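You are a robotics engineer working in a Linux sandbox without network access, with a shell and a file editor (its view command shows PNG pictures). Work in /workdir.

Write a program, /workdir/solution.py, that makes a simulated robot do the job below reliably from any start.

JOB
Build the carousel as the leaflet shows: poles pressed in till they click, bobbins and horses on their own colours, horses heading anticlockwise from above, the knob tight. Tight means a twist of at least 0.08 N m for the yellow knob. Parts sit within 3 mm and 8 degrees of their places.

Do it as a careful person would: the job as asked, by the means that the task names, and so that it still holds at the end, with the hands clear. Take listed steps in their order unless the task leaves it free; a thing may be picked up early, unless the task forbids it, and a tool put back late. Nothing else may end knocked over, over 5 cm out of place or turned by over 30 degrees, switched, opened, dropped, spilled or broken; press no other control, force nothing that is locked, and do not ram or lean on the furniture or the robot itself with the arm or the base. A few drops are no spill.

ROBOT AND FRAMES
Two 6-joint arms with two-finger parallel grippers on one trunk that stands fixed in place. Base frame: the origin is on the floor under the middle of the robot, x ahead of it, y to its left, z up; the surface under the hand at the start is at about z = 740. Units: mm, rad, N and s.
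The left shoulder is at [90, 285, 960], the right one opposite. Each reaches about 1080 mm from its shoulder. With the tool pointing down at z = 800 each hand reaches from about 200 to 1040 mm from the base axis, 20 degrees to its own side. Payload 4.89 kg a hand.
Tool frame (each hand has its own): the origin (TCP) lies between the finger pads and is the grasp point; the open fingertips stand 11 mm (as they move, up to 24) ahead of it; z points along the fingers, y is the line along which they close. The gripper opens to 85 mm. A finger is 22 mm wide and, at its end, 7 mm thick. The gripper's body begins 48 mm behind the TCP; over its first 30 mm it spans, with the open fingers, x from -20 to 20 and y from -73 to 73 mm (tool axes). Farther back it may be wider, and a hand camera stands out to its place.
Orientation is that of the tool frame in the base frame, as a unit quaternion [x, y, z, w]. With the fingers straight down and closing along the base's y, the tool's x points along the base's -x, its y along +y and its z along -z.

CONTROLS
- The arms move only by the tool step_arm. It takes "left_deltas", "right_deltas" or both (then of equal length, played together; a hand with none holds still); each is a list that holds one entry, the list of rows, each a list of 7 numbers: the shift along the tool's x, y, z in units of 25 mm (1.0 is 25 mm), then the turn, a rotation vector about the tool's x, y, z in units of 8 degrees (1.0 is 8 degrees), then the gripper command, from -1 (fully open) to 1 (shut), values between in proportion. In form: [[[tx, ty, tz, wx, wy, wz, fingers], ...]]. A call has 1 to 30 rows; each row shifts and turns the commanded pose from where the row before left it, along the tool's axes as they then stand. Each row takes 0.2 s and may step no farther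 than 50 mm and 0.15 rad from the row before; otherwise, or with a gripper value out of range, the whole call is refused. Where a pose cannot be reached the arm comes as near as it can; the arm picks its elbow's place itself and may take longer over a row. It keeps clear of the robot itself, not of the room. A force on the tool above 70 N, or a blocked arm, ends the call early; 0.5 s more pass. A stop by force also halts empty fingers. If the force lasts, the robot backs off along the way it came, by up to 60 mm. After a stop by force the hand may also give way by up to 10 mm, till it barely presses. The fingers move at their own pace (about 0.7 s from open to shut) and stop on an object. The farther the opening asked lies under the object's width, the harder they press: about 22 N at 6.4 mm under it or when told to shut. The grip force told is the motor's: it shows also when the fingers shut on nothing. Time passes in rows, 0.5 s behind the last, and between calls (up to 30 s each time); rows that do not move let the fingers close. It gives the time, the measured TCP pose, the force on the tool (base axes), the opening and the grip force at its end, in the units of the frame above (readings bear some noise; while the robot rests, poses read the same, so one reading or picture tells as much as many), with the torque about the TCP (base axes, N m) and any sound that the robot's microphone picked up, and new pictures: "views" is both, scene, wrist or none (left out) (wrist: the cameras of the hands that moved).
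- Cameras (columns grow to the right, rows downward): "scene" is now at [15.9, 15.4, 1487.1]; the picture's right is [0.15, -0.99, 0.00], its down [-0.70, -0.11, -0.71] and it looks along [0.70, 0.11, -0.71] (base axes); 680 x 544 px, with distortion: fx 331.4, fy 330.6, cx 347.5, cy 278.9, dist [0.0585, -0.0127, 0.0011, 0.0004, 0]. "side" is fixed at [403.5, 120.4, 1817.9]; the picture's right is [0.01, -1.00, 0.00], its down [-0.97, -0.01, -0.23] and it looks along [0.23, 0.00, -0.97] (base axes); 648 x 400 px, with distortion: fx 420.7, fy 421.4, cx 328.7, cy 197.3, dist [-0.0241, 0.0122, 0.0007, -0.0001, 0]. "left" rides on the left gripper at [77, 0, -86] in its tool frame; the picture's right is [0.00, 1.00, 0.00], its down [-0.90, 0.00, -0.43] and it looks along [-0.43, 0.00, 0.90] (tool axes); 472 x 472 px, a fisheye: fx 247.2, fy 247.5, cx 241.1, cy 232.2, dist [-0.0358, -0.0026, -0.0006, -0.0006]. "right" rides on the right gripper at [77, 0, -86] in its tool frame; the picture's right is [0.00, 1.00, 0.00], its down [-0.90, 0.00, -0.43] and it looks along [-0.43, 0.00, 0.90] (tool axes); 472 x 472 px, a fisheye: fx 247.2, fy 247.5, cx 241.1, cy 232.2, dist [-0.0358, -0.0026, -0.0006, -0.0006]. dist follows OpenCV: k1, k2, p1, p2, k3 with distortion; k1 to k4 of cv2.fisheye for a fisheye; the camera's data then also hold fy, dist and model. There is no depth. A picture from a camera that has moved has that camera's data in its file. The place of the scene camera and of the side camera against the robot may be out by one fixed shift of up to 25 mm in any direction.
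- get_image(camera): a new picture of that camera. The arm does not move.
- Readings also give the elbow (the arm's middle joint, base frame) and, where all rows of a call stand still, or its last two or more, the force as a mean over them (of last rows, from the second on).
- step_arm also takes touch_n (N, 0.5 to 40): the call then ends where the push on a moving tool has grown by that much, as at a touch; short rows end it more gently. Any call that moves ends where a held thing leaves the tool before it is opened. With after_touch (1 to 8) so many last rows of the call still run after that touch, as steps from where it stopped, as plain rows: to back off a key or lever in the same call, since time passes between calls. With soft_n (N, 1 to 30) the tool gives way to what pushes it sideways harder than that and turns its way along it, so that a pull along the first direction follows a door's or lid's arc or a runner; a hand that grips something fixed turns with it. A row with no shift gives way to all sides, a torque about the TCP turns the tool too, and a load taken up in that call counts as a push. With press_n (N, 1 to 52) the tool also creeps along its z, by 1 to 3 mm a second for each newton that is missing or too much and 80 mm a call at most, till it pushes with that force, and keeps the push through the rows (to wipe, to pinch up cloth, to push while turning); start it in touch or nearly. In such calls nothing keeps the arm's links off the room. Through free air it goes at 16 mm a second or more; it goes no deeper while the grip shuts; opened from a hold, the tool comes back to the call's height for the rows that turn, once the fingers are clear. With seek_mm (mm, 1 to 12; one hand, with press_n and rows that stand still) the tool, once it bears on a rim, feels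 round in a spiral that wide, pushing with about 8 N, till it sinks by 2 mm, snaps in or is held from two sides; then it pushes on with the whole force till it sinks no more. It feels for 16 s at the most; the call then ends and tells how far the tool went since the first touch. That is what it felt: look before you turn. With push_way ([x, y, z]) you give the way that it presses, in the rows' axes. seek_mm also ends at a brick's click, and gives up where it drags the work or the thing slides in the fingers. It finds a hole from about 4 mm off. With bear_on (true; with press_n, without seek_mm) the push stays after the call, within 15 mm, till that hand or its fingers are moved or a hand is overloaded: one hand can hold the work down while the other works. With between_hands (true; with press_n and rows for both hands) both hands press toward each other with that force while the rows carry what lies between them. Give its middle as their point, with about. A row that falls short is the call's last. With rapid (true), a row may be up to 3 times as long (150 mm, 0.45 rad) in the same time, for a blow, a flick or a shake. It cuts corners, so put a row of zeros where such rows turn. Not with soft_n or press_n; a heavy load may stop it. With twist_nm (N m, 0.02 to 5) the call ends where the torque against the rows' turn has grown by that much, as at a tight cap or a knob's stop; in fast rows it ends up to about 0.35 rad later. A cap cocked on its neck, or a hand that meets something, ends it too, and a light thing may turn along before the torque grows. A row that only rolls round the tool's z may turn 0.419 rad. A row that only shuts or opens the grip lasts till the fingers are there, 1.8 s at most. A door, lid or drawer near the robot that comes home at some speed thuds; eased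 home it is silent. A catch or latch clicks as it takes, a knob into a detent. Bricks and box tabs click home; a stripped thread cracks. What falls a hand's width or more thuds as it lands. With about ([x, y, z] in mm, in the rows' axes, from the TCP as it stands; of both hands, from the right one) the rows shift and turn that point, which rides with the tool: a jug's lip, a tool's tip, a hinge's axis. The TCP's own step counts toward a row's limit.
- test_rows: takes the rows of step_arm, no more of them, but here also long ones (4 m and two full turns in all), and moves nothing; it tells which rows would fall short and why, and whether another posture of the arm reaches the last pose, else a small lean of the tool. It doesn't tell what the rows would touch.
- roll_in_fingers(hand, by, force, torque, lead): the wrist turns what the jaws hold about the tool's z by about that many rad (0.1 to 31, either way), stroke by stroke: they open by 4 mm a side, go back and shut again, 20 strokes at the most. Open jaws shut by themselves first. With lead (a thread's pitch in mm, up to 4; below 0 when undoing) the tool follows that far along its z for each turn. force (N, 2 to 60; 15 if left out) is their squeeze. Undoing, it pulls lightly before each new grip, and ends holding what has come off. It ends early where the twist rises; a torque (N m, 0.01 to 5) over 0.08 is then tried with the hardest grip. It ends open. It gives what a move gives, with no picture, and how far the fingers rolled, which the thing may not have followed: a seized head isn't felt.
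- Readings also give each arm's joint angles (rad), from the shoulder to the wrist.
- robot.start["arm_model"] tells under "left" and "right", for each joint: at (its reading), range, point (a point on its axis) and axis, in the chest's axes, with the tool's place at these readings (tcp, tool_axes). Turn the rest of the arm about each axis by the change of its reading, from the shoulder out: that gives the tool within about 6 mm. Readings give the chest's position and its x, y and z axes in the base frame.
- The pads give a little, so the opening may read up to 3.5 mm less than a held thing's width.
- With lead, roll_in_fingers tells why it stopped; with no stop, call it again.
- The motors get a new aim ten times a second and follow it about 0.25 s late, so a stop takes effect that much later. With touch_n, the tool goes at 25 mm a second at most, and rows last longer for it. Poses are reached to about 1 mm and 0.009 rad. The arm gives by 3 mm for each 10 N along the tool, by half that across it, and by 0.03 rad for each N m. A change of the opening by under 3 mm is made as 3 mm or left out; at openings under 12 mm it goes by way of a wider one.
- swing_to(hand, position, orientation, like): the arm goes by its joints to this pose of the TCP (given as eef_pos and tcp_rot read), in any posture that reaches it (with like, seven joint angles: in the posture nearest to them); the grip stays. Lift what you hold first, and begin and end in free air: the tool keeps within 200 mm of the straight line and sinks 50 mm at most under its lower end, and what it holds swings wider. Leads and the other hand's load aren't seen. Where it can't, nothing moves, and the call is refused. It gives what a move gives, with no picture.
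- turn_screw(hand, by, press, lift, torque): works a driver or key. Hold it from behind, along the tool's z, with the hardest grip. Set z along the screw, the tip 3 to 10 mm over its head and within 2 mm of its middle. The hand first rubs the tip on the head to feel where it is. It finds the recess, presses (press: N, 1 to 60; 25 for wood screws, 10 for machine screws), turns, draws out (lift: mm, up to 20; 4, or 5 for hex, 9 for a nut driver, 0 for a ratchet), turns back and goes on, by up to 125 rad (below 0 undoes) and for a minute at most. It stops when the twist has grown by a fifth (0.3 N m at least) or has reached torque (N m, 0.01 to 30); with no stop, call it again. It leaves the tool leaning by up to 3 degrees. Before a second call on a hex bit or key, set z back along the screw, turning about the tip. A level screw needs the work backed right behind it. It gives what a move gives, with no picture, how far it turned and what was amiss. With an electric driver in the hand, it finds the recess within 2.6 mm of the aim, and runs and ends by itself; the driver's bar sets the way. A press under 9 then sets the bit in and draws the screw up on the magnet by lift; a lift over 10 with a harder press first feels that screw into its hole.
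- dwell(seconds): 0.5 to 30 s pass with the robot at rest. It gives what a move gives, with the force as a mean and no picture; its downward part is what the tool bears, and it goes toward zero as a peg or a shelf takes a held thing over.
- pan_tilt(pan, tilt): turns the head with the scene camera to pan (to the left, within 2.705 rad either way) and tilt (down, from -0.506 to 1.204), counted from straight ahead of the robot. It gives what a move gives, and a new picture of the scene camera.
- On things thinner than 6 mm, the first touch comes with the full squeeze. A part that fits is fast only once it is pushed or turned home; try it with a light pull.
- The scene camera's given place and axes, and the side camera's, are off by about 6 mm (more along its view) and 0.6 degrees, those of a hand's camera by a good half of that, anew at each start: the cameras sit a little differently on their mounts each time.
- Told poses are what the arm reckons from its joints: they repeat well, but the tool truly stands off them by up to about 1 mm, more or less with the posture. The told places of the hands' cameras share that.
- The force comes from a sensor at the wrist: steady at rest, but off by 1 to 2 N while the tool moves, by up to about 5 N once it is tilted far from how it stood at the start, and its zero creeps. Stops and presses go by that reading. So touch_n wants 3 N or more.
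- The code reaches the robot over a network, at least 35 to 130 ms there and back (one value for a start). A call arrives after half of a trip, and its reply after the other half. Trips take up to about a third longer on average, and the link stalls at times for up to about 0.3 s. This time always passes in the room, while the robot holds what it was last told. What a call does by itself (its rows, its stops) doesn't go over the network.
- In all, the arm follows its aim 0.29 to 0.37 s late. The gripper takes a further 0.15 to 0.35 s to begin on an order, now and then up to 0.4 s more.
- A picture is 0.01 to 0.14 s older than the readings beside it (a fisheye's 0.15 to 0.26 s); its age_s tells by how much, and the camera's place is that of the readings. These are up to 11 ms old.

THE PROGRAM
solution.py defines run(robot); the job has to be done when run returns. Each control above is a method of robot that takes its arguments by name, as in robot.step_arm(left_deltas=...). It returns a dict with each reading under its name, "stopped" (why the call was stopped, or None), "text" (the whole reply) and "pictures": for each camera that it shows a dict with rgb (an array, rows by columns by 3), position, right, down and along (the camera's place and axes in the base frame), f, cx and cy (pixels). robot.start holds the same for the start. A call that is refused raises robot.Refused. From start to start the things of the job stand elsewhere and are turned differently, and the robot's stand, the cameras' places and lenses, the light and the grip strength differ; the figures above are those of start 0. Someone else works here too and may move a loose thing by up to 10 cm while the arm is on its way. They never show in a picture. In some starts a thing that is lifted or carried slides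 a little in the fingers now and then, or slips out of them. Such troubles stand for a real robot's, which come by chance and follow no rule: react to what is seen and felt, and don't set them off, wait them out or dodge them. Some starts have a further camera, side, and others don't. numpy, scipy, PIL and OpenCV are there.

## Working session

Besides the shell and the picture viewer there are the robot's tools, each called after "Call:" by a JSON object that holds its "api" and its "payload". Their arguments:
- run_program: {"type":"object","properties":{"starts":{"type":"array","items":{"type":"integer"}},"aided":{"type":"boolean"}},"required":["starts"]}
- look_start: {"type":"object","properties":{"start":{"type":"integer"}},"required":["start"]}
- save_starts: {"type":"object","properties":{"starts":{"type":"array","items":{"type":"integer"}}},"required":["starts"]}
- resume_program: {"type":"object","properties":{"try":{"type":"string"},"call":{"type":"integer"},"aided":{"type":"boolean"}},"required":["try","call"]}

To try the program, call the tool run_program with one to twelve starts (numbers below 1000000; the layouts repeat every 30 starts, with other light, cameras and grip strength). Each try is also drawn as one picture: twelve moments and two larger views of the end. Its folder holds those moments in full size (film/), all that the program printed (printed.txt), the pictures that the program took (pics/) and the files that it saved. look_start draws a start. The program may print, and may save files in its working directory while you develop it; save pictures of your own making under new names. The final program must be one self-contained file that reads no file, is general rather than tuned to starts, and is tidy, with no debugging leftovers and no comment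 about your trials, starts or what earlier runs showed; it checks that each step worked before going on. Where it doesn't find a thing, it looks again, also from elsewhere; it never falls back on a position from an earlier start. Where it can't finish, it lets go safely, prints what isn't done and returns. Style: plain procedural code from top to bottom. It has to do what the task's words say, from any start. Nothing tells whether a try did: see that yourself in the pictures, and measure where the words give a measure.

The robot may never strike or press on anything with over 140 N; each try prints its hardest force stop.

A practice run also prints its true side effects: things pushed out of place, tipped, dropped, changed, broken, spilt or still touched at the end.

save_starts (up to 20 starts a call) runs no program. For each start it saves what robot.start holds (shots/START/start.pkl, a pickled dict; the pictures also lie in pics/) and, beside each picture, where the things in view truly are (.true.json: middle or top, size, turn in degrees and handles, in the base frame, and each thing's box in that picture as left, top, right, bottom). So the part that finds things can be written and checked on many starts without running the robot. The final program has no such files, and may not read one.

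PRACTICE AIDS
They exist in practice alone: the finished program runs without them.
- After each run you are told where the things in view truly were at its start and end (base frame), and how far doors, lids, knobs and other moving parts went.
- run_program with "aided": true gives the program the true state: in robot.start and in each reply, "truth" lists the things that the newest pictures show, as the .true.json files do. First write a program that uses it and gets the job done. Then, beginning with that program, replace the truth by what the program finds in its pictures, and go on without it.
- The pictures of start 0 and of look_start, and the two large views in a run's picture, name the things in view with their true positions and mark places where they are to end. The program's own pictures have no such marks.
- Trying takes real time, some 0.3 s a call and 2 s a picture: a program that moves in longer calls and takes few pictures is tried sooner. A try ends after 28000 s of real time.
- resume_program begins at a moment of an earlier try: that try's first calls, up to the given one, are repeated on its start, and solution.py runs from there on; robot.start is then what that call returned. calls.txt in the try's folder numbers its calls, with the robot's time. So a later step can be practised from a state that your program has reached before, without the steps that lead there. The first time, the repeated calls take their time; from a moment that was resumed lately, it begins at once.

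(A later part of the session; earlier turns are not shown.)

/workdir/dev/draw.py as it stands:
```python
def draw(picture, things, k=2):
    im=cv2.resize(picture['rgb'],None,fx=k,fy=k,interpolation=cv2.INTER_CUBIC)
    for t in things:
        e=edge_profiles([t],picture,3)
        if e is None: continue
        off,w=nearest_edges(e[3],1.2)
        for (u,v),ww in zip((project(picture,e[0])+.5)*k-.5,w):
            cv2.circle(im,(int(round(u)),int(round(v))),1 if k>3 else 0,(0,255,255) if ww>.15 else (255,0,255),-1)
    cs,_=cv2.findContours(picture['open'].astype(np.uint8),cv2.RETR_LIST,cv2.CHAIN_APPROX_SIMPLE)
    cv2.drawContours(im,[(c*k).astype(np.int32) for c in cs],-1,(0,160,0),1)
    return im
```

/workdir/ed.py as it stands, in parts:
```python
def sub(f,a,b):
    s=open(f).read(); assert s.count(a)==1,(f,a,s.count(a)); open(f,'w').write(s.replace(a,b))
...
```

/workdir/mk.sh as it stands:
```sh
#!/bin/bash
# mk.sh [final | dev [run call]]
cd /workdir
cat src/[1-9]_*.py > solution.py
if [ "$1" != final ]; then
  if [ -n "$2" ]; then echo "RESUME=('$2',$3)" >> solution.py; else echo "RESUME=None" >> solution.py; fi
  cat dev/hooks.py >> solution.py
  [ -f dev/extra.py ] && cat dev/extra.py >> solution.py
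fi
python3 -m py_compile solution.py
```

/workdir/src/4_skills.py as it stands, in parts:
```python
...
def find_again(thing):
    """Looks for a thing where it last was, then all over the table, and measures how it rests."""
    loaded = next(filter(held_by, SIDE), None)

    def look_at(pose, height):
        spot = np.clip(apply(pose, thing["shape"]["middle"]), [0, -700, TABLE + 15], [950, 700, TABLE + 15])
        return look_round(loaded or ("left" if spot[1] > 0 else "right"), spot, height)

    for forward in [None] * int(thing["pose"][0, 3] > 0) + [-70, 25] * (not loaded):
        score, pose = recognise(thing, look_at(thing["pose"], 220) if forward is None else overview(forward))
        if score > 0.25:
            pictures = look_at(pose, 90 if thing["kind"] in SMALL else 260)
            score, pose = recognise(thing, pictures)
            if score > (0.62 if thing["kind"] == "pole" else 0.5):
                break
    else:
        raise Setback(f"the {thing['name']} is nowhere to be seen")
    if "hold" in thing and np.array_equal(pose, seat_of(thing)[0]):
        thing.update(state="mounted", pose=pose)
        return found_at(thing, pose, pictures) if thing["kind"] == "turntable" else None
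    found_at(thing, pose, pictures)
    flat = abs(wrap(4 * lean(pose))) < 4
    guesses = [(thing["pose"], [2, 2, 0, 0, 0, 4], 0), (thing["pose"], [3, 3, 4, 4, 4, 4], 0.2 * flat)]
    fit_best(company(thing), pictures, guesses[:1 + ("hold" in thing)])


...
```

```bash
cd /workdir && sed -n 340,700p src/4_skills.py
```

```text
        raise
    off = inv(tool) @ tool_pose(hand)
    hold = hold @ twist([off[0, 3], 0, off[2, 3], 0, turn_vector(off)[1], 0])
    thing.update(state="held", hand=hand, hold=hold, width=reading(hand, "width"))
    thing.pop("slot", None)
    rise(hand, 34 if thing["kind"] == "pole" else 16, 5)


def release(thing, state, pose, height):
    """Opens the fingers, notes where the part should now be, and withdraws upwards."""
    thing.update(state=state, pose=pose)
    set_fingers(thing["hand"], thing["width"] + 9)
    rise(thing["hand"], height)


def free_spots(thing):
    """Spots on the table with room for a part, those first that are near it and within both arms' reach."""
    room = elbow_room(thing)[::7, ::7]
    spots = table_grid(0)[::7, ::7][room > 20]
    stretch = np.hypot(spots[:, 0] - 60, abs(spots[:, 1]) + 420)
    merit = np.minimum(room[room > 20], 60) - np.maximum(stretch - 820, 0) - norm(spots - middle(thing), axis=1) / 15
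    return spots[np.argsort(-merit)]


def choose_spot(thing):
    """An upright pose on the table that the hand can give its part; if possible, one from which it can be put on."""
    hand, cloud, poses = thing["hand"], obstacles(standing()), []
    tipped = turn(*thing["hold"][:3, 1] * -28 * (thing["kind"] == "knob" and lean(thing["hold"]) < 105))    # it rights itself
    for spot in free_spots(thing)[:150]:
        ways = [shift(*spot) @ turn(0, 0, angle) @ tipped for angle in range(0, 360, 30)]
        ways = [way for way in ways if all(
            clearance(hand, raised(way @ thing["hold"], height), thing["width"] + 9, cloud + [0, 0, 15]) > 10
            for height in (15, 40, 70))]
        ways.sort(key=lambda way: norm(turn_vector(inv(thing["pose"]) @ way)))
        for way in ways[:12 if thing["kind"] == "horse" else 1]:
            if choose_grip(dict(thing, state="loose", pose=way), True):
                return way
            poses.append(way)
        if len(poses) > 15:
            break
    if not poses:
        raise Setback(f"there is no room to set the {thing['name']} down")
    return poses[0]


def set_down(thing):
    """Stands a held part on a free spot of the table."""
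    hand, pose = thing["hand"], choose_spot(thing)
    travel(hand, raised(pose @ thing["hold"], 18))
    check_hold(thing, look(hand))
    settle(hand, raised(pose @ thing["hold"], 10), within=1.5)
    lower(hand, 16, 0.8, 3.5)
    release(thing, "loose", upright(pose), 45)


def shift_aside(thing):
    """Stands a part on a better spot; if it is hemmed in, a neighbour is moved instead."""
    loose = [t for t in standing() if t["state"] == "loose" and t["kind"] in ORDER and (t is thing or "slot" not in t)]
    for part in sorted(loose, key=lambda t: norm(middle(t) - middle(thing)))[:3]:
        grip = choose_grip(part, False)
        if grip and norm(obstacles([part]) - middle(thing), axis=1).min() < 70:
            pick(part, grip)
            return set_down(part)
    company(thing)[0]["state"] = "unseen"
    raise Setback(f"neither hand can take the {thing['name']}")


# ---------------------------------------------------------------- putting a part on

def aim(thing, angle, height, offset=(0, 0)):
    """The tool pose that holds a part at a height over its seat, and the part's mouth in the tool frame."""
    pose = shift(*offset, height) @ seat_of(thing)[0] @ turn(0, 0, angle)
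    return pose @ thing["hold"], apply(inv(thing["hold"]), mouth(thing))


def entrance(thing):
    """The top of the shaft or hole that takes a part."""
    seat, entry = seat_of(thing)
    return apply(raised(seat, entry), mouth(thing))


def height_left(thing):
    return thing["pose"][2, 3] - seat_of(thing)[0][2, 3]


def take_bearings(thing, pictures):
    """Measures a held part and, as exactly as possible, the place where it goes on."""
    check_hold(thing, pictures[-1])
    measure_carousel(pictures)
    fit(carousel(), pictures, [0.6, 0.6, 0.4, 0, 0, 0], focus=entrance(thing))


def gauge(pole, angle):
    """A picture tells only the line on which the end of a held pole lies; a touch on its socket's rim tells where."""
    hand, entry = pole["hand"], seat_of(pole)[1]
    outward = (entrance(pole) - the("foot")["pose"][:3, 3])[:2] * 10 / SOCKET_CIRCLE
    settle(hand, *aim(pole, angle, hover_height(pole), outward), within=1.5)
    touched = not lower(hand, hover_height(pole) - entry + 9, 0.8, 3.5)
    if touched and abs(entry - height_left(pole)) > 1.5:
        sight = pole["pose"][:3, 3] - apply(tool_pose(hand), CAMERA)
        pole["hold"] = inv(shift(*sight * (entry - height_left(pole)) / sight[2]) @ pole["pose"]) @ tool_pose(hand)
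    rise(hand, 5 if touched else 14, 2.5)


def feel_down(thing, angle, height):
    """Lowers a part to a height over its seat. Where it catches, it is shifted the way that it is pushed,
    or else to the next spot of a spiral. Returns whether it got there."""
    hand, entry = thing["hand"], seat_of(thing)[1]
    settle(hand, *aim(thing, angle, entry + 3))
    hanging, guesses = feel(hand), 0
    for _ in range(16):
        slowly = height_left(thing) - max(entry - 20, height)
        through = slowly < 1 or lower(hand, slowly, 0.8, 4)
        if through and height_left(thing) > height + 1.5:
            lower(hand, height_left(thing) - height, 5, 8)
        if height_left(thing) < height + 2:
            return True
        play(hand, [raised(tool_pose(hand), -1.8)])
        force = feel(hand) - hanging
        if force[2] < 1.5:
            continue
        if norm(force[:2]) > max(0.8, 0.3 * force[2]):
            here = apply(thing["pose"], mouth(thing)) - entrance(thing)
            offset = here[:2] + force[:2] / norm(force[:2])
        else:
            guesses += 1
            pitch = 0.5 if height_left(thing) < entry - 6 else 1.2
            offset = pitch * np.sqrt(guesses) * np.array([np.cos(2.4 * guesses), np.sin(2.4 * guesses)])
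        rise(hand, 4, 2)
        settle(hand, *aim(thing, angle, height_left(thing), offset))
    return False


def heard_click():
    return any(line.startswith("heard") and ("snap" in line or "click" in line)
               for line in STATE["readings"]["text"].splitlines())


def press(hand, depth):
    """Pushes a pole down against the arm's spring and eases off again. Returns whether it is home:
    it clicked, or it bears more than any push fit takes."""
    lower(hand, depth, 0.6, 30)
    clicked = heard_click()
    force = feel(hand)[2]
    clicked |= heard_click() or force > 26
    rise(hand, max(0.25 * force, 1), 2)
    return clicked or heard_click()


def start_thread(hand):
    """Turns the knob as far as the wrist goes, pressing lightly, and tries with a pull whether it holds."""
    tool, hanging = tool_pose(hand), feel(hand)[2]
    angles = np.arange(8, 160 - posture(hand, tool)["roll"], 11)
    play(hand, [tool @ turn(*tool[2, :3] * -angle) for angle in angles], press_n=4, twist_nm=KNOB_TWIST)
    height = tool_pose(hand)[2, 3]
    rise(hand, 4 + 0.3 * max(0, feel(hand)[2] - hanging), 0.7)
    if feel(hand)[2] > hanging - 3 or tool_pose(hand)[2, 3] > height + 2:
        return False
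    play(hand, [raised(tool_pose(hand), -3.7)])
    return True


def mount(thing):
    """Carries a held part to its shaft or hole, lowers it and lets go."""
    hand, kind = thing["hand"], thing["kind"]
    placing = choose_placing(thing, hand, thing["hold"], thing["width"])
    if placing:
        pictures = [go_and_look(hand, aim(thing, placing[1], hover_height(thing) + 10)[0], entrance(thing))]
        take_bearings(thing, pictures)
        placing = choose_placing(thing, hand, thing["hold"], thing["width"])
    if not placing:
        set_down(thing)
        raise Setback(f"the {thing['name']} needs another grip")
    _, angle, left = placing
    travel(hand, aim(thing, angle, hover_height(thing))[0])
    take_bearings(thing, pictures + [look(hand)])
    if kind == "pole":
        gauge(thing, angle)
    height = 9 if kind == "knob" else max(left, 5)
    arrived = feel_down(thing, angle, height) or height_left(thing) < seat_of(thing)[1] - 50
    if not arrived or kind == "knob" and not start_thread(hand):
        rise(hand, hover_height(thing) - height_left(thing), 4)
        if kind != "pole":
            set_down(thing)
        raise Setback(f"the {thing['name']} did not go on")
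    if kind == "pole":
        lower(hand, 10, 0.8, 3.5)
        thing["fast"] = press(hand, 9)
    elif kind != "knob" and not left:
        lower(hand, 7, 0.8, 3.5)
    if kind == "knob":
        thing["state"] = "mounted"
        tighten(thing)
    else:
        release(thing, "mounted", seat_of(thing)[0] @ turn(0, 0, angle), hover_height(thing) - height_left(thing) + 15)


# ---------------------------------------------------------------- making a part fast and checking it

def tighten(knob):
    """Screws the knob down with the hand that is around it, till it resists with the twist wanted."""
    hand, stopped = knob["hand"], None
    for _ in range(6):
        stopped = stopped or command("roll_in_fingers", hand=hand, by=31, force=20, torque=KNOB_TWIST,
                                     lead=THREAD_PITCH)["stopped"]
    knob["fast"] = "torque asked for" in (stopped or "")
    release(knob, "mounted", seat_of(knob)[0], 45)


def make_fast(thing):
    """Comes back to a mounted part to press a pole home with the fingertips, to square a horse between
    the fingers, or to tighten the knob."""
    grip, kind = choose_grip(thing, False), thing["kind"]
    if grip is None:
        raise Setback(f"neither hand can get at the {thing['name']}")
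    hand, hold, above = grip["hand"], raised(grip["hold"], 5 * (kind == "knob")), max(hover_height(thing), 40)
    thing.update(hand=hand, hold=hold, width=grip["width"])
    take_over(hand)
    set_fingers(hand, 0 if kind == "pole" else grip["width"] + grip["gap"])
    measure_carousel([go_and_look(hand, raised(thing["pose"] @ hold, above + 20), middle(thing))])
    travel(hand, raised(thing["pose"] @ hold, above))
    settle(hand, raised(thing["pose"] @ hold, above), within=0.8)
    touched = not lower(hand, above, 0.8 if kind == "pole" else 3, 4)
    if touched != (kind == "pole"):
        rise(hand, above)
        thing["state"] = "unseen"
        raise Setback(f"the {thing['name']} is not felt in its place")
    if kind == "knob":
        tighten(thing)
        return
    if kind == "pole":
        thing["fast"] = press(hand, 10)
    else:
        set_fingers(hand, grip["width"] - 14)
        thing["fast"] = abs(reading(hand, "width") - grip["width"] + 1) < 3
    release(thing, "mounted", thing["pose"], above + 15)


def inspect(thing):
    """Looks whether a mounted part is in its place and, if it is a horse, heads the right way."""
    hand, assumed = thing["hand"], thing["pose"]
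    take_over(hand)
    picture = go_and_look(hand, raised(assumed @ thing["hold"], hover_height(thing) + 15), middle(thing), 60)
    measure_carousel([picture])
    assumed = thing["pose"]
    share = fit([thing], [picture], [0.5, 0.5, 2, 0.3, 0.3, 6 * (thing["kind"] == "horse")], assumed)
    error, thing["pose"] = inv(assumed) @ thing["pose"], assumed
    if share < 0.35 or abs(error[2, 3]) > 7:
        thing["state"] = "unseen"
        raise Setback(f"the {thing['name']} is not in its place")
    if thing["kind"] not in ("pole", "knob"):
        thing["fast"] = abs(heading(error)) < 4.5


def install(thing):
    """Brings a part, from whatever state it is in, into its place."""
    if thing["state"] == "loose":
        for other in in_the_way(thing):
            shift_aside(other)
        grip = choose_grip(thing, True)
        if grip is None:
            shift_aside(thing)
            grip = choose_grip(thing, True)
        if grip is None:
            raise Setback(f"neither hand can put the {thing['name']} on")
        pick(thing, grip)
    if thing["state"] == "held":
        mount(thing)
    if not thing["fast"]:
        inspect(thing)
    if not thing["fast"]:
        make_fast(thing)
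    if not thing["fast"]:
        raise Setback(f"the {thing['name']} does not sit right")


# ---------------------------------------------------------------- the job

def persist(step, *arguments):
    """Runs a step; after a setback it looks for what went missing and runs the step again."""
    for tries_left in reversed(range(8)):
        try:
            for thing in missing():
                find_again(thing)
            return step(*arguments)
        except Setback as setback:
            if not tries_left:
                raise
            print(f"Trying again: {setback}.")


def withdraw(hand):
    """Puts down what a hand still holds and takes it away from the work."""
    for _ in range(3):
        try:
            if held_by(hand):
                set_down(held_by(hand))
            return park(hand)
        except Setback as setback:
            print(f"Withdrawing: {setback}.")


def build():
    for kind in ORDER:
        parts = [thing for thing in THINGS if thing["kind"] == kind]
        for thing in parts:
            persist(install, thing)
        if kind == "horse":
            for horse in parts[:-1]:        # a later horse may have nudged an earlier one
                horse["fast"] = False
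                persist(install, horse)


def run(robot):
    STATE.update(robot=robot, readings=robot.start, tint={}, opening={hand: 85 for hand in SIDE},
                 mount={camera: np.eye(4) for camera in ("scene", *SIDE)})
    try:
        survey()
        for hand in reversed(SIDE):
            persist(calibrate_closely, hand)
        build()
        print("The carousel is built.")
    except Setback as setback:
        missing = [thing["name"] for kind in ORDER for thing in THINGS if thing["kind"] == kind and not thing["fast"]]
        print(f"Giving up: {setback}. Not done: {', '.join(missing)}.")
    for hand in SIDE:
        withdraw(hand)
```

```bash
cd /workdir && cat dev/hooks.py; cat pr.sh lg.sh ed.py; cat off.py
```

```text
# ======== development hooks (not part of the final program)
import builtins, pickle, time, os, sys, traceback
np.set_printoptions(precision=1, suppress=True, linewidth=200)
DEV = dict(n=0, truth={}, t0=time.time())
def log(*a):
    with open('log.txt', 'a') as f: builtins.print(*a, file=f)
def _truth(r):
    T = r.get('truth')
    if T:
        T = T['things'] if isinstance(T, dict) else T
        DEV['truth'] = T
def terr(t):
    c = [x for x in DEV['truth'] if t['name'] in x['name']]
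    if not c: return ''
    x = min(c, key=lambda x: norm(middle(t) - x['centre']))
    if t['kind'] == 'pole' and norm(middle(t) - x['centre']) > 25: return ''
    return 'TRUE-err %s tilt %s' % (middle(t) - x['centre'], x['tilt']) + (' yaw %.1f' % wrap(heading(t['pose']) - x['yaw']) if t['kind'] == 'horse' else '')
class Spy:
    def __init__(s, r): s.r = r; s.Refused = r.Refused; s.start = r.start
    def __getattr__(s, name):
        def f(**k):
            r = getattr(s.r, name)(**k); DEV['n'] += 1
            if name == 'get_image':
                _truth(r); return r
            if name == 'dwell' and 'sound' not in r['text']: return r
            h = k.get('hand') or ('left' if 'left_deltas' in k else 'right')
            who = [x.name for x in traceback.extract_stack() if x.name not in ('f', 'g', 'command', 'play')][-2:]
            o = {a: b for a, b in k.items() if 'deltas' not in a}
            extra = [l for l in r['text'].split('\n') if not l.startswith(('time_s', 'left_', 'right_', 'chest', 'head pan', 'truth')) and 'joints allow' not in l]
            extra = [l.replace(': the force on the tool changed by as much as was asked', ' TOUCH').replace("; the commanded pose now lies on the row's line, as far along as the tool got", '') for l in extra]
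            log('#%d t%.0f' % (DEV['n'], r['time_s']), '/'.join(who), h[0], len(k.get(h + '_deltas', [[]])[0]), o or '', np.array(r[h + '_eef_pos']), 'F', np.array(r[h + '_ft_force']), 'Mz %.3f' % r[h + '_moment'][2], 'w', r[h + '_width'], 'g', r[h + '_finger_force'], ' | '.join(extra)[:400])
            return r
        return f
def wrapfn(name, after=None, before=None):
    orig = globals()[name]
    def g(*a, **k):
        b = before(*a, **k) if before else None
        t = time.time(); r = orig(*a, **k); DEV['dt'] = time.time() - t
        if after: after(r, b, *a, **k)
        return r
    globals()[name] = g
def _fit_after(r, b, things, pictures, spread, frame=None, **k):
    t = things[0]; d = t['pose'] @ inv(b)
    log('   fit' + ('F' if 'focus' in k else ''), t['name'], t['state'], len(things), 'pics', [p.get('id') for p in pictures], 'share %.2f' % r, 'moved', middle(t) - apply(b, t['shape']['middle']), turn_vector(d), 'at', t['pose'][:3, 3], 'lean %.1f' % lean(t['pose']), terr(t))
wrapfn('fit', _fit_after, lambda things, *a, **k: things[0]['pose'].copy())
def light(t): return {k: (v.copy() if isinstance(v, np.ndarray) else v) for k, v in t.items() if k != 'shape'}
def _prep_after(r, b, camera, raw, blockers):
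    r['id'] = DEV['n']; os.makedirs('snap', exist_ok=True)
    pickle.dump(dict(camera=camera, raw=raw, readings={k: v for k, v in STATE['readings'].items() if k != 'pictures'}, things=[light(t) for t in THINGS], truth=DEV['truth'],
                     state={k: v for k, v in STATE.items() if k not in ('robot', 'readings', 'overview')}), open('snap/%d.pkl' % DEV['n'], 'wb'))
wrapfn('prepare', _prep_after)
wrapfn('search', lambda r, b, t, *a, **k: log('   search', t['name'], '%.2f' % r[0], r[1][:3, 3], 'lean %.0f' % lean(r[1]), terr(dict(t, pose=r[1])), 'dt %.1f' % DEV['dt']))
wrapfn('calibrate', lambda r, b, c, *a: log('   calib', c, STATE['mount'][c][:3, 3], turn_vector(STATE['mount'][c]) * 10, 'dt %.1f' % DEV['dt']))
wrapfn('choose_grip', lambda r, b, t, *a, **k: log('   grip', t['name'], a, r and (r['hand'], 'tilt %.0f' % (180 - lean(r['hold'])), 'gap', r['gap'], 'merit %.1f' % r['merit'], 'roll %.0f' % posture(r['hand'], r['pose'] @ r['hold'])['roll']), 'dt %.1f' % DEV['dt']))
wrapfn('route', lambda r, b, *a: DEV['dt'] > 1.5 and log('   route', r and len(r), 'dt %.1f' % DEV['dt']))
def _install_before(t):
    log('=====', t['name'], 'call', DEV['n'], 'real %.0f' % (time.time() - DEV['t0']))
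    pickle.dump(dict(things=[light(t) for t in THINGS], state={k: v for k, v in STATE.items() if k not in ('robot', 'readings', 'overview')}), open('snap/state%d.pkl' % DEV['n'], 'wb'))
wrapfn('install', None, _install_before)
_print = print
def print(*a):
    log('PRINT', *a)
    if not a[0].startswith('Trying'): _print(*a)
def restore(d):
    STATE.update(d['state'])
    list_things()
    for t, l in zip(THINGS, d['things']):
        t.update(l)
        if t.get('done'): t['fast'] = True
        if 'sockets' in t: t['shape'] = turntable_shape(t['sockets'])
    STATE.update(d['state'])
_run = run
def run(robot):
    spy = Spy(robot)
    try:
        if RESUME:
            restore(pickle.load(open('/workdir/runs/%s/snap/state%d.pkl' % RESUME, 'rb'))); DEV['n'] = RESUME[1]
            os.makedirs('snap', exist_ok=True)
            STATE.update(robot=spy); command('dwell', seconds=0.5); build(); [withdraw(h) for h in SIDE]
        else:
            _run(spy)
    except Exception:
        log('CRASH', traceback.format_exc()); _print('CRASH', traceback.format_exc()[-150:])
    finally:
        log('END real %.0f cpu %.0f' % (time.time() - DEV['t0'], time.process_time()))
#!/bin/bash
for d in /workdir/runs/$1*; do echo "-- $(basename $d)"; grep -n "PRINT\|CRASH\|END" $d/log.txt | sed 's/PRINT \(Trying again: \)\?//' | cut -c1-${W:-130}; done
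#!/bin/bash
# lg.sh run from to
sed -n "$2,$3p" /workdir/runs/$1*/log.txt | sed -e 's/\(left\|right\) joints allow[^]]*\]//' -e 's/: the force on the tool changed.*got/ TOUCH/' | grep -v "travel/move" | cut -c1-${W:-260}
def sub(f,a,b):
    s=open(f).read(); assert s.count(a)==1,(f,a,s.count(a)); open(f,'w').write(s.replace(a,b))
B,V,M,S=['/workdir/src/'+n for n in ('1_base.py','2_vision.py','3_motion.py','4_skills.py')]
"""offline helpers: load(run,n) restores the program's state at a picture"""
import pickle,glob,sys
src=''.join(open(f).read() for f in sorted(glob.glob('/workdir/src/[1-9]_*.py')))
exec(src); exec(open('/workdir/dev/draw.py').read())
np.set_printoptions(precision=2,suppress=True,linewidth=200)
STATE['neighbours']=[np.eye(4)]*2
list_things()
BASE=[dict(t) for t in THINGS]
_tt={}
def rundir(run): return glob.glob('/workdir/runs/%s*'%run)[0]
def load(run,n,keep=False):
    d=pickle.load(open(rundir(run)+'/snap/%d.pkl'%n,'rb'))
    if not keep:
        for t,b,l in zip(THINGS,BASE,d['things']):
            t.clear(); t.update(b); t.update(l)
            if 'sockets' in t:
                k=tuple(t['sockets'])
                if k not in _tt: _tt[k]=turntable_shape(k)
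                t['shape']=_tt[k]
        STATE.update(d['state'])
        if 'table' in STATE:
            spots = table_grid(0)[STATE["table"] > 0]; hw = spots[:, 0].min() + 356; ac = spots[spots[:, 0] == hw, 1]
            THINGS[-2]['pose'],THINGS[-1]['pose']=shift(hw, ac.max() + 262, TABLE), shift(hw, ac.min() - 262, TABLE)
    STATE['readings']=d['readings']
    h=d['camera']; bl=[]
    if h in SIDE:
        bl=[{"shape": hand_shape(round(reading(h, "width"))), "pose": tool_pose(h)}]
        if held_by(h): bl.append(dict(held_by(h)))
    p=prepare(h,d['raw'],bl); p['truth']=d['truth']; p['id']=n
    return p
def zoom(p,things,centre,half=60,k=5,raw=False):
    u,v=project(p,np.array(centre,float)).astype(int)
    im=cv2.resize(p['rgb'],None,fx=k,fy=k,interpolation=cv2.INTER_CUBIC) if raw else draw(p,things,k)
    im=cv2.copyMakeBorder(im,half*k,half*k,half*k,half*k,cv2.BORDER_CONSTANT)
    u=np.clip(u,0,p['rgb'].shape[1]);v=np.clip(v,0,p['rgb'].shape[0])
    return im[v*k:(v+2*half)*k,u*k:(u+2*half)*k]
def show(ims,cols,name='/workdir/v.png'):
    ims=ims+[np.zeros_like(ims[0])]*(-len(ims)%cols)
    cv2.imwrite(name,np.vstack([np.hstack(ims[i:i+cols]) for i in range(0,len(ims),cols)])[...,::-1])
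import os,re,time
def snaps(run): return sorted(int(f[:-4]) for f in os.listdir(rundir(run)+'/snap') if f[0].isdigit())
def after(run,word,k=0):
    L=open(rundir(run)+'/log.txt').read().split('\n'); i=[i for i,l in enumerate(L) if word in l][k]
    n0=next(int(m[1]) for l in L[i::-1] if (m:=re.match(r'#(\d+)',l)))
    return [n for n in snaps(run) if n>n0]
def tint(v):
    p,m,u=v; q=dict(p); im=p['rgb'].copy(); im[m]=(im[m]*[1,.3,.3]).astype(np.uint8); im[~u]=(im[~u]*[.6,.6,1]).astype(np.uint8); q['rgb']=im; return q
```

```bash
cd /workdir && python3 - <<'E'
from ed import *
sub(S,'if score > (0.62 if thing["kind"] == "pole" else 0.5):','if score > (0.56 if thing["kind"] == "pole" else 0.5):')
E
cat dev/chaos.py > dev/extra.py; cat >> dev/extra.py <<'E'
CHAOS = {3: {'pole0': .3}, 7: {'pole4': .9}, 10: {'orange horse': .95}}
E
./mk.sh dev && echo ok
```

```text
ok
```

Call:
{"api": "run_program", "payload": {"starts": [3,7,10,5,9,19], "aided": true}}

```text
start 3: the program ran to its end; ended at 1736 s after 741 calls; force stops 0; side effects: none; picture: runs/021_start3/film.png
truly, at the start (base frame, mm): carousel foot middle [686.0, 64.0, 853.0], turned -87.0 degrees; carousel turntable middle [716.0, 278.0, 758.0], turned -2.0 degrees; centre column middle [544.0, 479.0, 792.0], turned 22.0 degrees; red bobbin middle [542.0, 88.0, 750.0], turned 119.0 degrees; red horse middle [479.0, 21.0, 769.0], turned -91.0 degrees; yellow bobbin middle [535.0, -260.0, 761.0], turned 132.0 degrees; yellow horse middle [461.0, 241.0, 769.0], turned -103.0 degrees; green bobbin middle [552.0, 38.0, 753.0], turned 49.0 degrees; green horse middle [814.0, 509.0, 769.0], turned -81.0 degrees; purple bobbin middle [612.0, -309.0, 758.0], turned 146.0 degrees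; purple horse middle [632.0, 434.0, 769.0], turned -150.0 degrees; orange bobbin middle [578.0, 192.0, 755.0], turned 34.0 degrees; orange horse middle [478.0, 332.0, 769.0], turned -100.0 degrees; striped canopy middle [675.0, -170.0, 766.0], turned -89.0 degrees; white pole middle [737.0, -337.0, 805.0], turned -99.0 degrees; white pole middle [774.0, -343.0, 805.0], turned -99.0 degrees
truly, at the end (base frame, mm): carousel foot middle [687.0, 64.0, 853.0], turned -88.0 degrees; carousel turntable middle [687.0, 63.0, 777.0], turned -11.0 degrees; centre column middle [687.0, 63.0, 848.0], turned -20.0 degrees; red bobbin middle [674.0, -5.0, 795.0], turned 127.0 degrees; red horse middle [677.0, -6.0, 821.0], turned -10.0 degrees; yellow bobbin middle [748.0, 30.0, 806.0], turned 132.0 degrees; yellow horse middle [749.0, 31.0, 843.0], turned 61.0 degrees; green bobbin middle [737.0, 111.0, 798.0], turned -72.0 degrees; green horse middle [737.0, 113.0, 827.0], turned 133.0 degrees; purple bobbin middle [657.0, 126.0, 803.0], turned -151.0 degrees; purple horse middle [656.0, 125.0, 837.0], turned -154.0 degrees; orange bobbin middle [617.0, 54.0, 801.0], turned 35.0 degrees; orange horse middle [617.0, 52.0, 832.0], turned -83.0 degrees; striped canopy middle [687.0, 63.0, 926.0], turned -81.0 degrees; white pole middle [674.0, -5.0, 832.0], turned -15.0 degrees; white pole middle [748.0, 30.0, 832.0], turned -69.0 degrees
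The carousel is built.

start 7: the program ran to its end; ended at 2069 s after 923 calls; force stops 0; side effects: none; picture: runs/021_start7/film.png
truly, at the start (base frame, mm): carousel foot middle [645.0, -87.0, 853.0], turned -89.0 degrees; carousel turntable middle [724.0, 149.0, 758.0], turned 86.0 degrees; centre column middle [578.0, 186.0, 792.0], turned 124.0 degrees; red bobbin middle [534.0, -301.0, 750.0], turned -141.0 degrees; red horse middle [525.0, 78.0, 769.0], turned -16.0 degrees; yellow bobbin middle [578.0, -504.0, 761.0], turned -135.0 degrees; yellow horse middle [867.0, -109.0, 769.0], turned 166.0 degrees; green bobbin middle [548.0, -418.0, 753.0], turned -89.0 degrees; green horse middle [592.0, 287.0, 769.0], turned 164.0 degrees; purple bobbin middle [549.0, -224.0, 758.0], turned 36.0 degrees; purple horse middle [496.0, 203.0, 769.0], turned -7.0 degrees; orange bobbin middle [546.0, -554.0, 755.0], turned 85.0 degrees; orange horse middle [511.0, -144.0, 769.0], turned 129.0 degrees; striped canopy middle [686.0, -312.0, 766.0], turned -176.0 degrees; white pole middle [637.0, -521.0, 805.0], turned -81.0 degrees; white pole middle [675.0, -515.0, 805.0], turned -81.0 degrees
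truly, at the end (base frame, mm): carousel foot middle [646.0, -87.0, 853.0], turned -89.0 degrees; carousel turntable middle [646.0, -87.0, 777.0], turned 74.0 degrees; centre column middle [646.0, -87.0, 848.0], turned 105.0 degrees; red bobbin middle [534.0, -301.0, 750.0], turned -141.0 degrees; red horse middle [525.0, 78.0, 769.0], turned -16.0 degrees; yellow bobbin middle [578.0, -504.0, 761.0], turned -135.0 degrees; yellow horse middle [867.0, -109.0, 769.0], turned 166.0 degrees; green bobbin middle [548.0, -418.0, 753.0], turned -89.0 degrees; green horse middle [592.0, 287.0, 769.0], turned 164.0 degrees; purple bobbin middle [549.0, -224.0, 758.0], turned 36.0 degrees; purple horse middle [496.0, 203.0, 769.0], turned -7.0 degrees; orange bobbin middle [546.0, -554.0, 755.0], turned 85.0 degrees; orange horse middle [511.0, -144.0, 769.0], turned 129.0 degrees; striped canopy middle [686.0, -312.0, 766.0], turned -176.0 degrees; white pole middle [713.0, -107.0, 832.0], turned -33.0 degrees; white pole middle [685.0, -29.0, 832.0], turned -44.0 degrees
Giving up: the pole is nowhere to be seen. Not done: pole, red bobbin, green bobbin, orange bobbin, purple bobbin, yellow bobbin, red horse, green horse, orange horse, purple horse, yellow horse, canopy, knob.

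start 10: the program ran to its end; ended at 1776 s after 788 calls; force stops 0; side effects: none; picture: runs/021_start10/film.png
truly, at the start (base frame, mm): carousel foot middle [728.0, -140.0, 853.0], turned -91.0 degrees; carousel turntable middle [774.0, 114.0, 758.0], turned -71.0 degrees; centre column middle [764.0, 366.0, 792.0], turned 161.0 degrees; red bobbin middle [521.0, -94.0, 750.0], turned 115.0 degrees; red horse middle [556.0, 304.0, 769.0], turned -45.0 degrees; yellow bobbin middle [743.0, -626.0, 761.0], turned 99.0 degrees; yellow horse middle [547.0, 210.0, 769.0], turned 101.0 degrees; green bobbin middle [597.0, -192.0, 753.0], turned 145.0 degrees; green horse middle [641.0, 272.0, 769.0], turned -179.0 degrees; purple bobbin middle [575.0, -488.0, 758.0], turned -16.0 degrees; purple horse middle [533.0, 110.0, 769.0], turned -143.0 degrees; orange bobbin middle [642.0, -414.0, 755.0], turned 72.0 degrees; orange horse middle [798.0, 283.0, 769.0], turned 27.0 degrees; striped canopy middle [845.0, -353.0, 766.0], turned -8.0 degrees; white pole middle [664.0, -520.0, 805.0], turned -90.0 degrees; white pole middle [702.0, -520.0, 805.0], turned -90.0 degrees
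truly, at the end (base frame, mm): carousel foot middle [727.0, -140.0, 853.0], turned -91.0 degrees; carousel turntable middle [727.0, -140.0, 777.0], turned -120.0 degrees; centre column middle [727.0, -140.0, 848.0], turned 124.0 degrees; red bobbin middle [666.0, -107.0, 795.0], turned 121.0 degrees; red horse middle [665.0, -108.0, 821.0], turned -118.0 degrees; yellow bobbin middle [674.0, -188.0, 806.0], turned 118.0 degrees; yellow horse middle [676.0, -189.0, 843.0], turned -46.0 degrees; green bobbin middle [755.0, -204.0, 798.0], turned 135.0 degrees; green horse middle [757.0, -203.0, 827.0], turned 24.0 degrees; purple bobbin middle [796.0, -133.0, 803.0], turned 43.0 degrees; purple horse middle [796.0, -130.0, 837.0], turned 96.0 degrees; orange bobbin middle [741.0, -73.0, 801.0], turned 106.0 degrees; orange horse middle [739.0, -72.0, 832.0], turned 169.0 degrees; striped canopy middle [727.0, -141.0, 926.0], turned 14.0 degrees; white pole middle [756.0, -204.0, 832.0], turned -43.0 degrees; white pole middle [796.0, -133.0, 832.0], turned -53.0 degrees
The carousel is built.

start 5: the program ran to its end; ended at 1744 s after 747 calls; force stops 0; side effects: none; picture: runs/021_start5/film.png
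truly, at the start (base frame, mm): carousel foot middle [776.0, -150.0, 853.0], turned 178.0 degrees; carousel turntable middle [675.0, 84.0, 758.0], turned -69.0 degrees; centre column middle [437.0, 62.0, 792.0], turned -176.0 degrees; red bobbin middle [560.0, -236.0, 750.0], turned 0.0 degrees; red horse middle [460.0, -46.0, 769.0], turned 86.0 degrees; yellow bobbin middle [499.0, -381.0, 761.0], turned 163.0 degrees; yellow horse middle [434.0, 367.0, 769.0], turned 49.0 degrees; green bobbin middle [438.0, -440.0, 753.0], turned 111.0 degrees; green horse middle [696.0, 344.0, 769.0], turned -173.0 degrees; purple bobbin middle [474.0, -499.0, 758.0], turned 28.0 degrees; purple horse middle [573.0, -173.0, 769.0], turned -149.0 degrees; orange bobbin middle [427.0, -362.0, 755.0], turned 135.0 degrees; orange horse middle [485.0, 191.0, 769.0], turned -179.0 degrees; striped canopy middle [691.0, -357.0, 766.0], turned -93.0 degrees; white pole middle [588.0, -520.0, 805.0], turned -102.0 degrees; white pole middle [625.0, -528.0, 805.0], turned -102.0 degrees
truly, at the end (base frame, mm): carousel foot middle [776.0, -150.0, 853.0], turned 178.0 degrees; carousel turntable middle [776.0, -150.0, 777.0], turned -47.0 degrees; centre column middle [776.0, -150.0, 848.0], turned 169.0 degrees; red bobbin middle [725.0, -198.0, 795.0], turned 4.0 degrees; red horse middle [726.0, -200.0, 821.0], turned -49.0 degrees; yellow bobbin middle [806.0, -214.0, 806.0], turned 159.0 degrees; yellow horse middle [808.0, -213.0, 843.0], turned 26.0 degrees; green bobbin middle [845.0, -141.0, 798.0], turned 135.0 degrees; green horse middle [845.0, -139.0, 827.0], turned 98.0 degrees; purple bobbin middle [789.0, -82.0, 803.0], turned -149.0 degrees; purple horse middle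 [787.0, -81.0, 837.0], turned 168.0 degrees; orange bobbin middle [714.0, -116.0, 801.0], turned 151.0 degrees; orange horse middle [713.0, -118.0, 832.0], turned -120.0 degrees; striped canopy middle [776.0, -150.0, 926.0], turned -77.0 degrees; white pole middle [725.0, -198.0, 832.0], turned -77.0 degrees; white pole middle [806.0, -213.0, 832.0], turned -105.0 degrees
The carousel is built.

start 9: the program ran to its end; ended at 1805 s after 756 calls; force stops 0; side effects: none; picture: runs/021_start9/film.png
truly, at the start (base frame, mm): carousel foot middle [703.0, 5.0, 853.0], turned -86.0 degrees; carousel turntable middle [692.0, 234.0, 758.0], turned -81.0 degrees; centre column middle [593.0, 433.0, 792.0], turned -37.0 degrees; red bobbin middle [469.0, -196.0, 750.0], turned 10.0 degrees; red horse middle [522.0, 266.0, 770.0], turned 8.0 degrees; yellow bobbin middle [557.0, -190.0, 761.0], turned -22.0 degrees; yellow horse middle [567.0, -96.0, 769.0], turned -65.0 degrees; green bobbin middle [567.0, -459.0, 753.0], turned 99.0 degrees; green horse middle [494.0, 428.0, 769.0], turned 129.0 degrees; purple bobbin middle [489.0, -78.0, 758.0], turned 102.0 degrees; purple horse middle [491.0, 89.0, 769.0], turned 60.0 degrees; orange bobbin middle [713.0, -514.0, 755.0], turned 51.0 degrees; orange horse middle [452.0, 263.0, 769.0], turned 85.0 degrees; striped canopy middle [789.0, -251.0, 766.0], turned 81.0 degrees; white pole middle [614.0, -420.0, 805.0], turned -90.0 degrees; white pole middle [652.0, -420.0, 805.0], turned -90.0 degrees
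truly, at the end (base frame, mm): carousel foot middle [703.0, 5.0, 853.0], turned -86.0 degrees; carousel turntable middle [703.0, 5.0, 777.0], turned -91.0 degrees; centre column middle [703.0, 5.0, 848.0], turned -76.0 degrees; red bobbin middle [633.0, 6.0, 795.0], turned 30.0 degrees; red horse middle [632.0, 3.0, 821.0], turned -94.0 degrees; yellow bobbin middle [680.0, -62.0, 806.0], turned -9.0 degrees; yellow horse middle [682.0, -62.0, 843.0], turned -17.0 degrees; green bobbin middle [758.0, -38.0, 798.0], turned 177.0 degrees; green horse middle [760.0, -35.0, 827.0], turned 54.0 degrees; purple bobbin middle [760.0, 45.0, 803.0], turned 131.0 degrees; purple horse middle [758.0, 47.0, 837.0], turned 126.0 degrees; orange bobbin middle [683.0, 72.0, 801.0], turned 137.0 degrees; orange horse middle [681.0, 71.0, 832.0], turned -162.0 degrees; striped canopy middle [704.0, 5.0, 926.0], turned 79.0 degrees; white pole middle [633.0, 6.0, 832.0], turned -41.0 degrees; white pole middle [680.0, -61.0, 832.0], turned -49.0 degrees
The carousel is built.

start 19: the program ran to its end; ended at 1692 s after 761 calls; force stops 0; side effects: none; picture: runs/021_start19/film.png
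truly, at the start (base frame, mm): carousel foot middle [696.0, -40.0, 853.0], turned -91.0 degrees; carousel turntable middle [685.0, 231.0, 758.0], turned -1.0 degrees; centre column middle [509.0, 302.0, 792.0], turned -6.0 degrees; red bobbin middle [525.0, -123.0, 750.0], turned 175.0 degrees; red horse middle [491.0, -61.0, 769.0], turned -153.0 degrees; yellow bobbin middle [677.0, -489.0, 761.0], turned 111.0 degrees; yellow horse middle [517.0, 96.0, 769.0], turned -2.0 degrees; green bobbin middle [617.0, -518.0, 753.0], turned 53.0 degrees; green horse middle [503.0, 183.0, 769.0], turned 169.0 degrees; purple bobbin middle [527.0, -407.0, 758.0], turned 52.0 degrees; purple horse middle [504.0, 19.0, 769.0], turned 3.0 degrees; orange bobbin middle [563.0, -45.0, 755.0], turned -18.0 degrees; orange horse middle [665.0, 456.0, 769.0], turned -13.0 degrees; striped canopy middle [663.0, -264.0, 766.0], turned -86.0 degrees; white pole middle [614.0, -420.0, 805.0], turned -90.0 degrees; white pole middle [652.0, -420.0, 805.0], turned -90.0 degrees
truly, at the end (base frame, mm): carousel foot middle [696.0, -40.0, 853.0], turned -91.0 degrees; carousel turntable middle [696.0, -40.0, 777.0], turned -10.0 degrees; centre column middle [696.0, -40.0, 848.0], turned -24.0 degrees; red bobbin middle [684.0, -108.0, 795.0], turned 135.0 degrees; red horse middle [687.0, -109.0, 821.0], turned -10.0 degrees; yellow bobbin middle [758.0, -72.0, 806.0], turned 156.0 degrees; yellow horse middle [759.0, -70.0, 843.0], turned 62.0 degrees; green bobbin middle [746.0, 8.0, 798.0], turned 104.0 degrees; green horse middle [744.0, 11.0, 827.0], turned 135.0 degrees; purple bobbin middle [665.0, 23.0, 803.0], turned 149.0 degrees; purple horse middle [663.0, 22.0, 837.0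], turned -158.0 degrees; orange bobbin middle [627.0, -50.0, 801.0], turned 4.0 degrees; orange horse middle [628.0, -53.0, 832.0], turned -79.0 degrees; striped canopy middle [696.0, -41.0, 926.0], turned -76.0 degrees; white pole middle [746.0, 9.0, 832.0], turned -75.0 degrees; white pole middle [665.0, 23.0, 832.0], turned -41.0 degrees
The carousel is built.
```

```bash
cd /workdir; ./pr.sh 021
```

```text
-- 021_start10
595:CHAOS drop orange horse at [650.8 145.3 759.2]
598:the orange horse slipped out of the fingers.
698:the yellow horse slipped out of the fingers.
848:The carousel is built.
850:END real 1675 cpu 131
-- 021_start19
68:not where it was: turntable.
717:the canopy slipped out of the fingers.
804:The carousel is built.
806:END real 1631 cpu 130
-- 021_start3
65:not where it was: turntable.
151:CHAOS drop pole0 at [ 806.2 -232.8  748.2]
154:the pole slipped out of the fingers.
808:The carousel is built.
810:END real 1598 cpu 127
-- 021_start5
438:the purple bobbin slipped out of the fingers.
822:The carousel is built.
824:END real 1553 cpu 120
-- 021_start7
67:not where it was: turntable.
311:CHAOS drop pole4 at [ 747.8 -168.3  747.7]
314:the pole slipped out of the fingers.
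388:the pole is nowhere to be seen.
460:the pole is nowhere to be seen.
532:the pole is nowhere to be seen.
604:the pole is nowhere to be seen.
676:the pole is nowhere to be seen.
748:the pole is nowhere to be seen.
820:Giving up: the pole is nowhere to be seen. Not done: pole, red bobbin, green bobbin, orange bobbin, purple bobbin, yellow bobb
822:END real 1567 cpu 313
-- 021_start9
338:not where it was: red bobbin.
803:The carousel is built.
805:END real 1668 cpu 130
```

```bash
cd /workdir && W=200 ./lg.sh 021_start7 300 390; ls runs/021_start7/film
```

```text
   fit pole loose 1 pics [269] share 1.00 moved [-0.2  0.  -0. ] [-0.1  0.2 -0. ] at [ 786.3 -497.3  743.7] lean 0.3 
   fit rack loose 2 pics [269, 272] share 0.95 moved [ 0.1  0.1 -0.1] [ 0. -0. -0.] at [ 711.9 -509.4  739.6] lean 0.0 
   fit pole loose 1 pics [269, 272] share 0.95 moved [-0.1  0.2 -0. ] [ 0.2  0.1 -0. ] at [ 786.2 -496.9  743.6] lean 0.3 
#273 t630 pick/settle r 3  [ 786.1 -497.   886.6] F [0.  1.2 1. ] Mz 0.010 w 32.5 g 0.0 
#274 t632 pick/lower r 7 {'touch_n': 5} [ 786.8 -497.2  862.5] F [0.7 1.3 0.7] Mz 0.000 w 32.5 g 0.1 
#275 t634 pick/set_fingers r 2  [ 786.8 -497.2  862.5] F [0.6 1.4 0.8] Mz 0.010 w 12.1 g 32.8 
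#277 t637 rise/move r 7  [ 786.8 -497.3  896.2] F [0.5 1.3 0.7] Mz -0.020 w 12.1 g 33.0 
PRINT CHAOS drop pole4 at [ 747.8 -168.3  747.7]
#281 t659 go_and_look/travel r 6  [ 715.  -169.   866.5] F [0.6 1.2 0.9] Mz -0.010 w 26.4 g 0.0 
#282 t661 go_and_look/travel r 6  [ 681.4 -170.2  866.7] F [0.  0.2 0.8] Mz 0.000 w 0.0 g 26.9 
PRINT Trying again: the pole slipped out of the fingers.
#284 t664 look_round/set_fingers r 2  [ 681.5 -170.3  866.6] F [0.1 0.3 0.8] Mz 0.010 w 85.2 g 0.1 
   search pole 0.67 [ 745.1 -168.8  740. ] lean 0  dt 0.2
   search pole 0.20 [681.2  80.3 745.9] lean 90  dt 0.6
   search pole 0.22 [671.  191.5 745.6] lean 80  dt 0.7
   search pole 0.28 [666.2 177.5 745.1] lean 70  dt 0.6
   search pole 0.39 [669.9 163.3 744.4] lean 58  dt 0.8
   search pole 0.57 [661.5 144.1 743.5] lean 46  dt 0.6
   search pole 0.44 [ 744.9 -168.   740. ] lean 0  dt 0.2
   search pole 0.23 [ 748.4 -173.8  777.7] lean 90  dt 1.1
   search pole 0.22 [ 752.1 -174.3  777.4] lean 80  dt 1.2
   search pole 0.22 [ 841.  -134.7  745.1] lean 70  dt 1.3
   search pole 0.23 [ 463.2 -146.6  744.4] lean 58  dt 1.0
   search pole 0.21 [ 804.2 -148.3  743.5] lean 46  dt 0.5
#305 t717 find_again/overview r 0 {'pan': 0.0, 'tilt': 0.8} [ 379.6 -679.3 1080.6] F [1.  1.8 0.4] Mz -0.010 w 85.2 g 0.1 
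#306 t719 overview/set_fingers l 2  [ 379.9  680.8 1076.6] F [ 0.2  0.3 -1.5] Mz -0.010 w 85.2 g 0.1 
   search pole 0.46 [ 745.1 -168.9  740. ] lean 0  dt 0.6
   search pole 0.17 [ 747.6 -161.5  745.9] lean 90  dt 3.7
   search pole 0.17 [793.6 -61.9 745.6] lean 80  dt 2.6
   search pole 0.20 [788.3 -73.4 745.1] lean 70  dt 2.3
   search pole 0.21 [781.4 -89.5 744.4] lean 58  dt 2.4
   search pole 0.27 [ 416.5 -650.8  743.5] lean 46  dt 2.4
   search pole 0.34 [ 743.9 -167.7  740. ] lean 0  dt 0.2
   search pole 0.23 [ 747.8 -173.9  777.7] lean 90  dt 1.1
   search pole 0.26 [663.7 -88.4 745.6] lean 80  dt 1.0
   search pole 0.22 [ 437.2 -164.   745.1] lean 70  dt 1.4
   search pole 0.25 [ 464.4 -145.5  744.4] lean 58  dt 0.6
   search pole 0.19 [ 759.5 -182.3  743.5] lean 46  dt 0.4
#342 t799 find_again/overview r 0 {'pan': 0.0, 'tilt': 0.8} [ 379.9 -679.1 1081.3] F [1.1 0.7 0.5] Mz -0.010 w 85.2 g 0.0 
   search pole 0.38 [ 439.9 -683.   740. ] lean 0  dt 0.4
   search pole 0.17 [ 747.4 -181.4  777.7] lean 90  dt 1.8
   search pole 0.18 [723.7 -65.8 777.4] lean 80  dt 1.5
   search pole 0.18 [723.4 -67.5 745.1] lean 70  dt 1.6
   search pole 0.19 [721.7 -90.5 744.4] lean 58  dt 1.5
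   search pole 0.31 [ 414.1 -651.3  743.5] lean 46  dt 1.4
   search pole 0.17 [ 540.8 -555.   740. ] lean 0  dt 0.2
   search pole 0.46 [ 645.1 -429.8  745.9] lean 90  dt 0.4
   search pole 0.46 [ 636.3 -449.5  745.6] lean 80  dt 0.4
   search pole 0.52 [ 619.7 -469.4  745.1] lean 70  dt 0.4
   search pole 0.47 [ 599.6 -498.   744.4] lean 58  dt 0.3
   search pole 0.31 [ 594.1 -534.5  743.5] lean 46  dt 0.4
PRINT Trying again: the pole is nowhere to be seen.
00_0s.png
01_45s.png
02_166s.png
03_277s.png
04_438s.png
05_680s.png
06_920s.png
07_1107s.png
08_1258s.png
09_1473s.png
10_1893s.png
11_2069s.png
```

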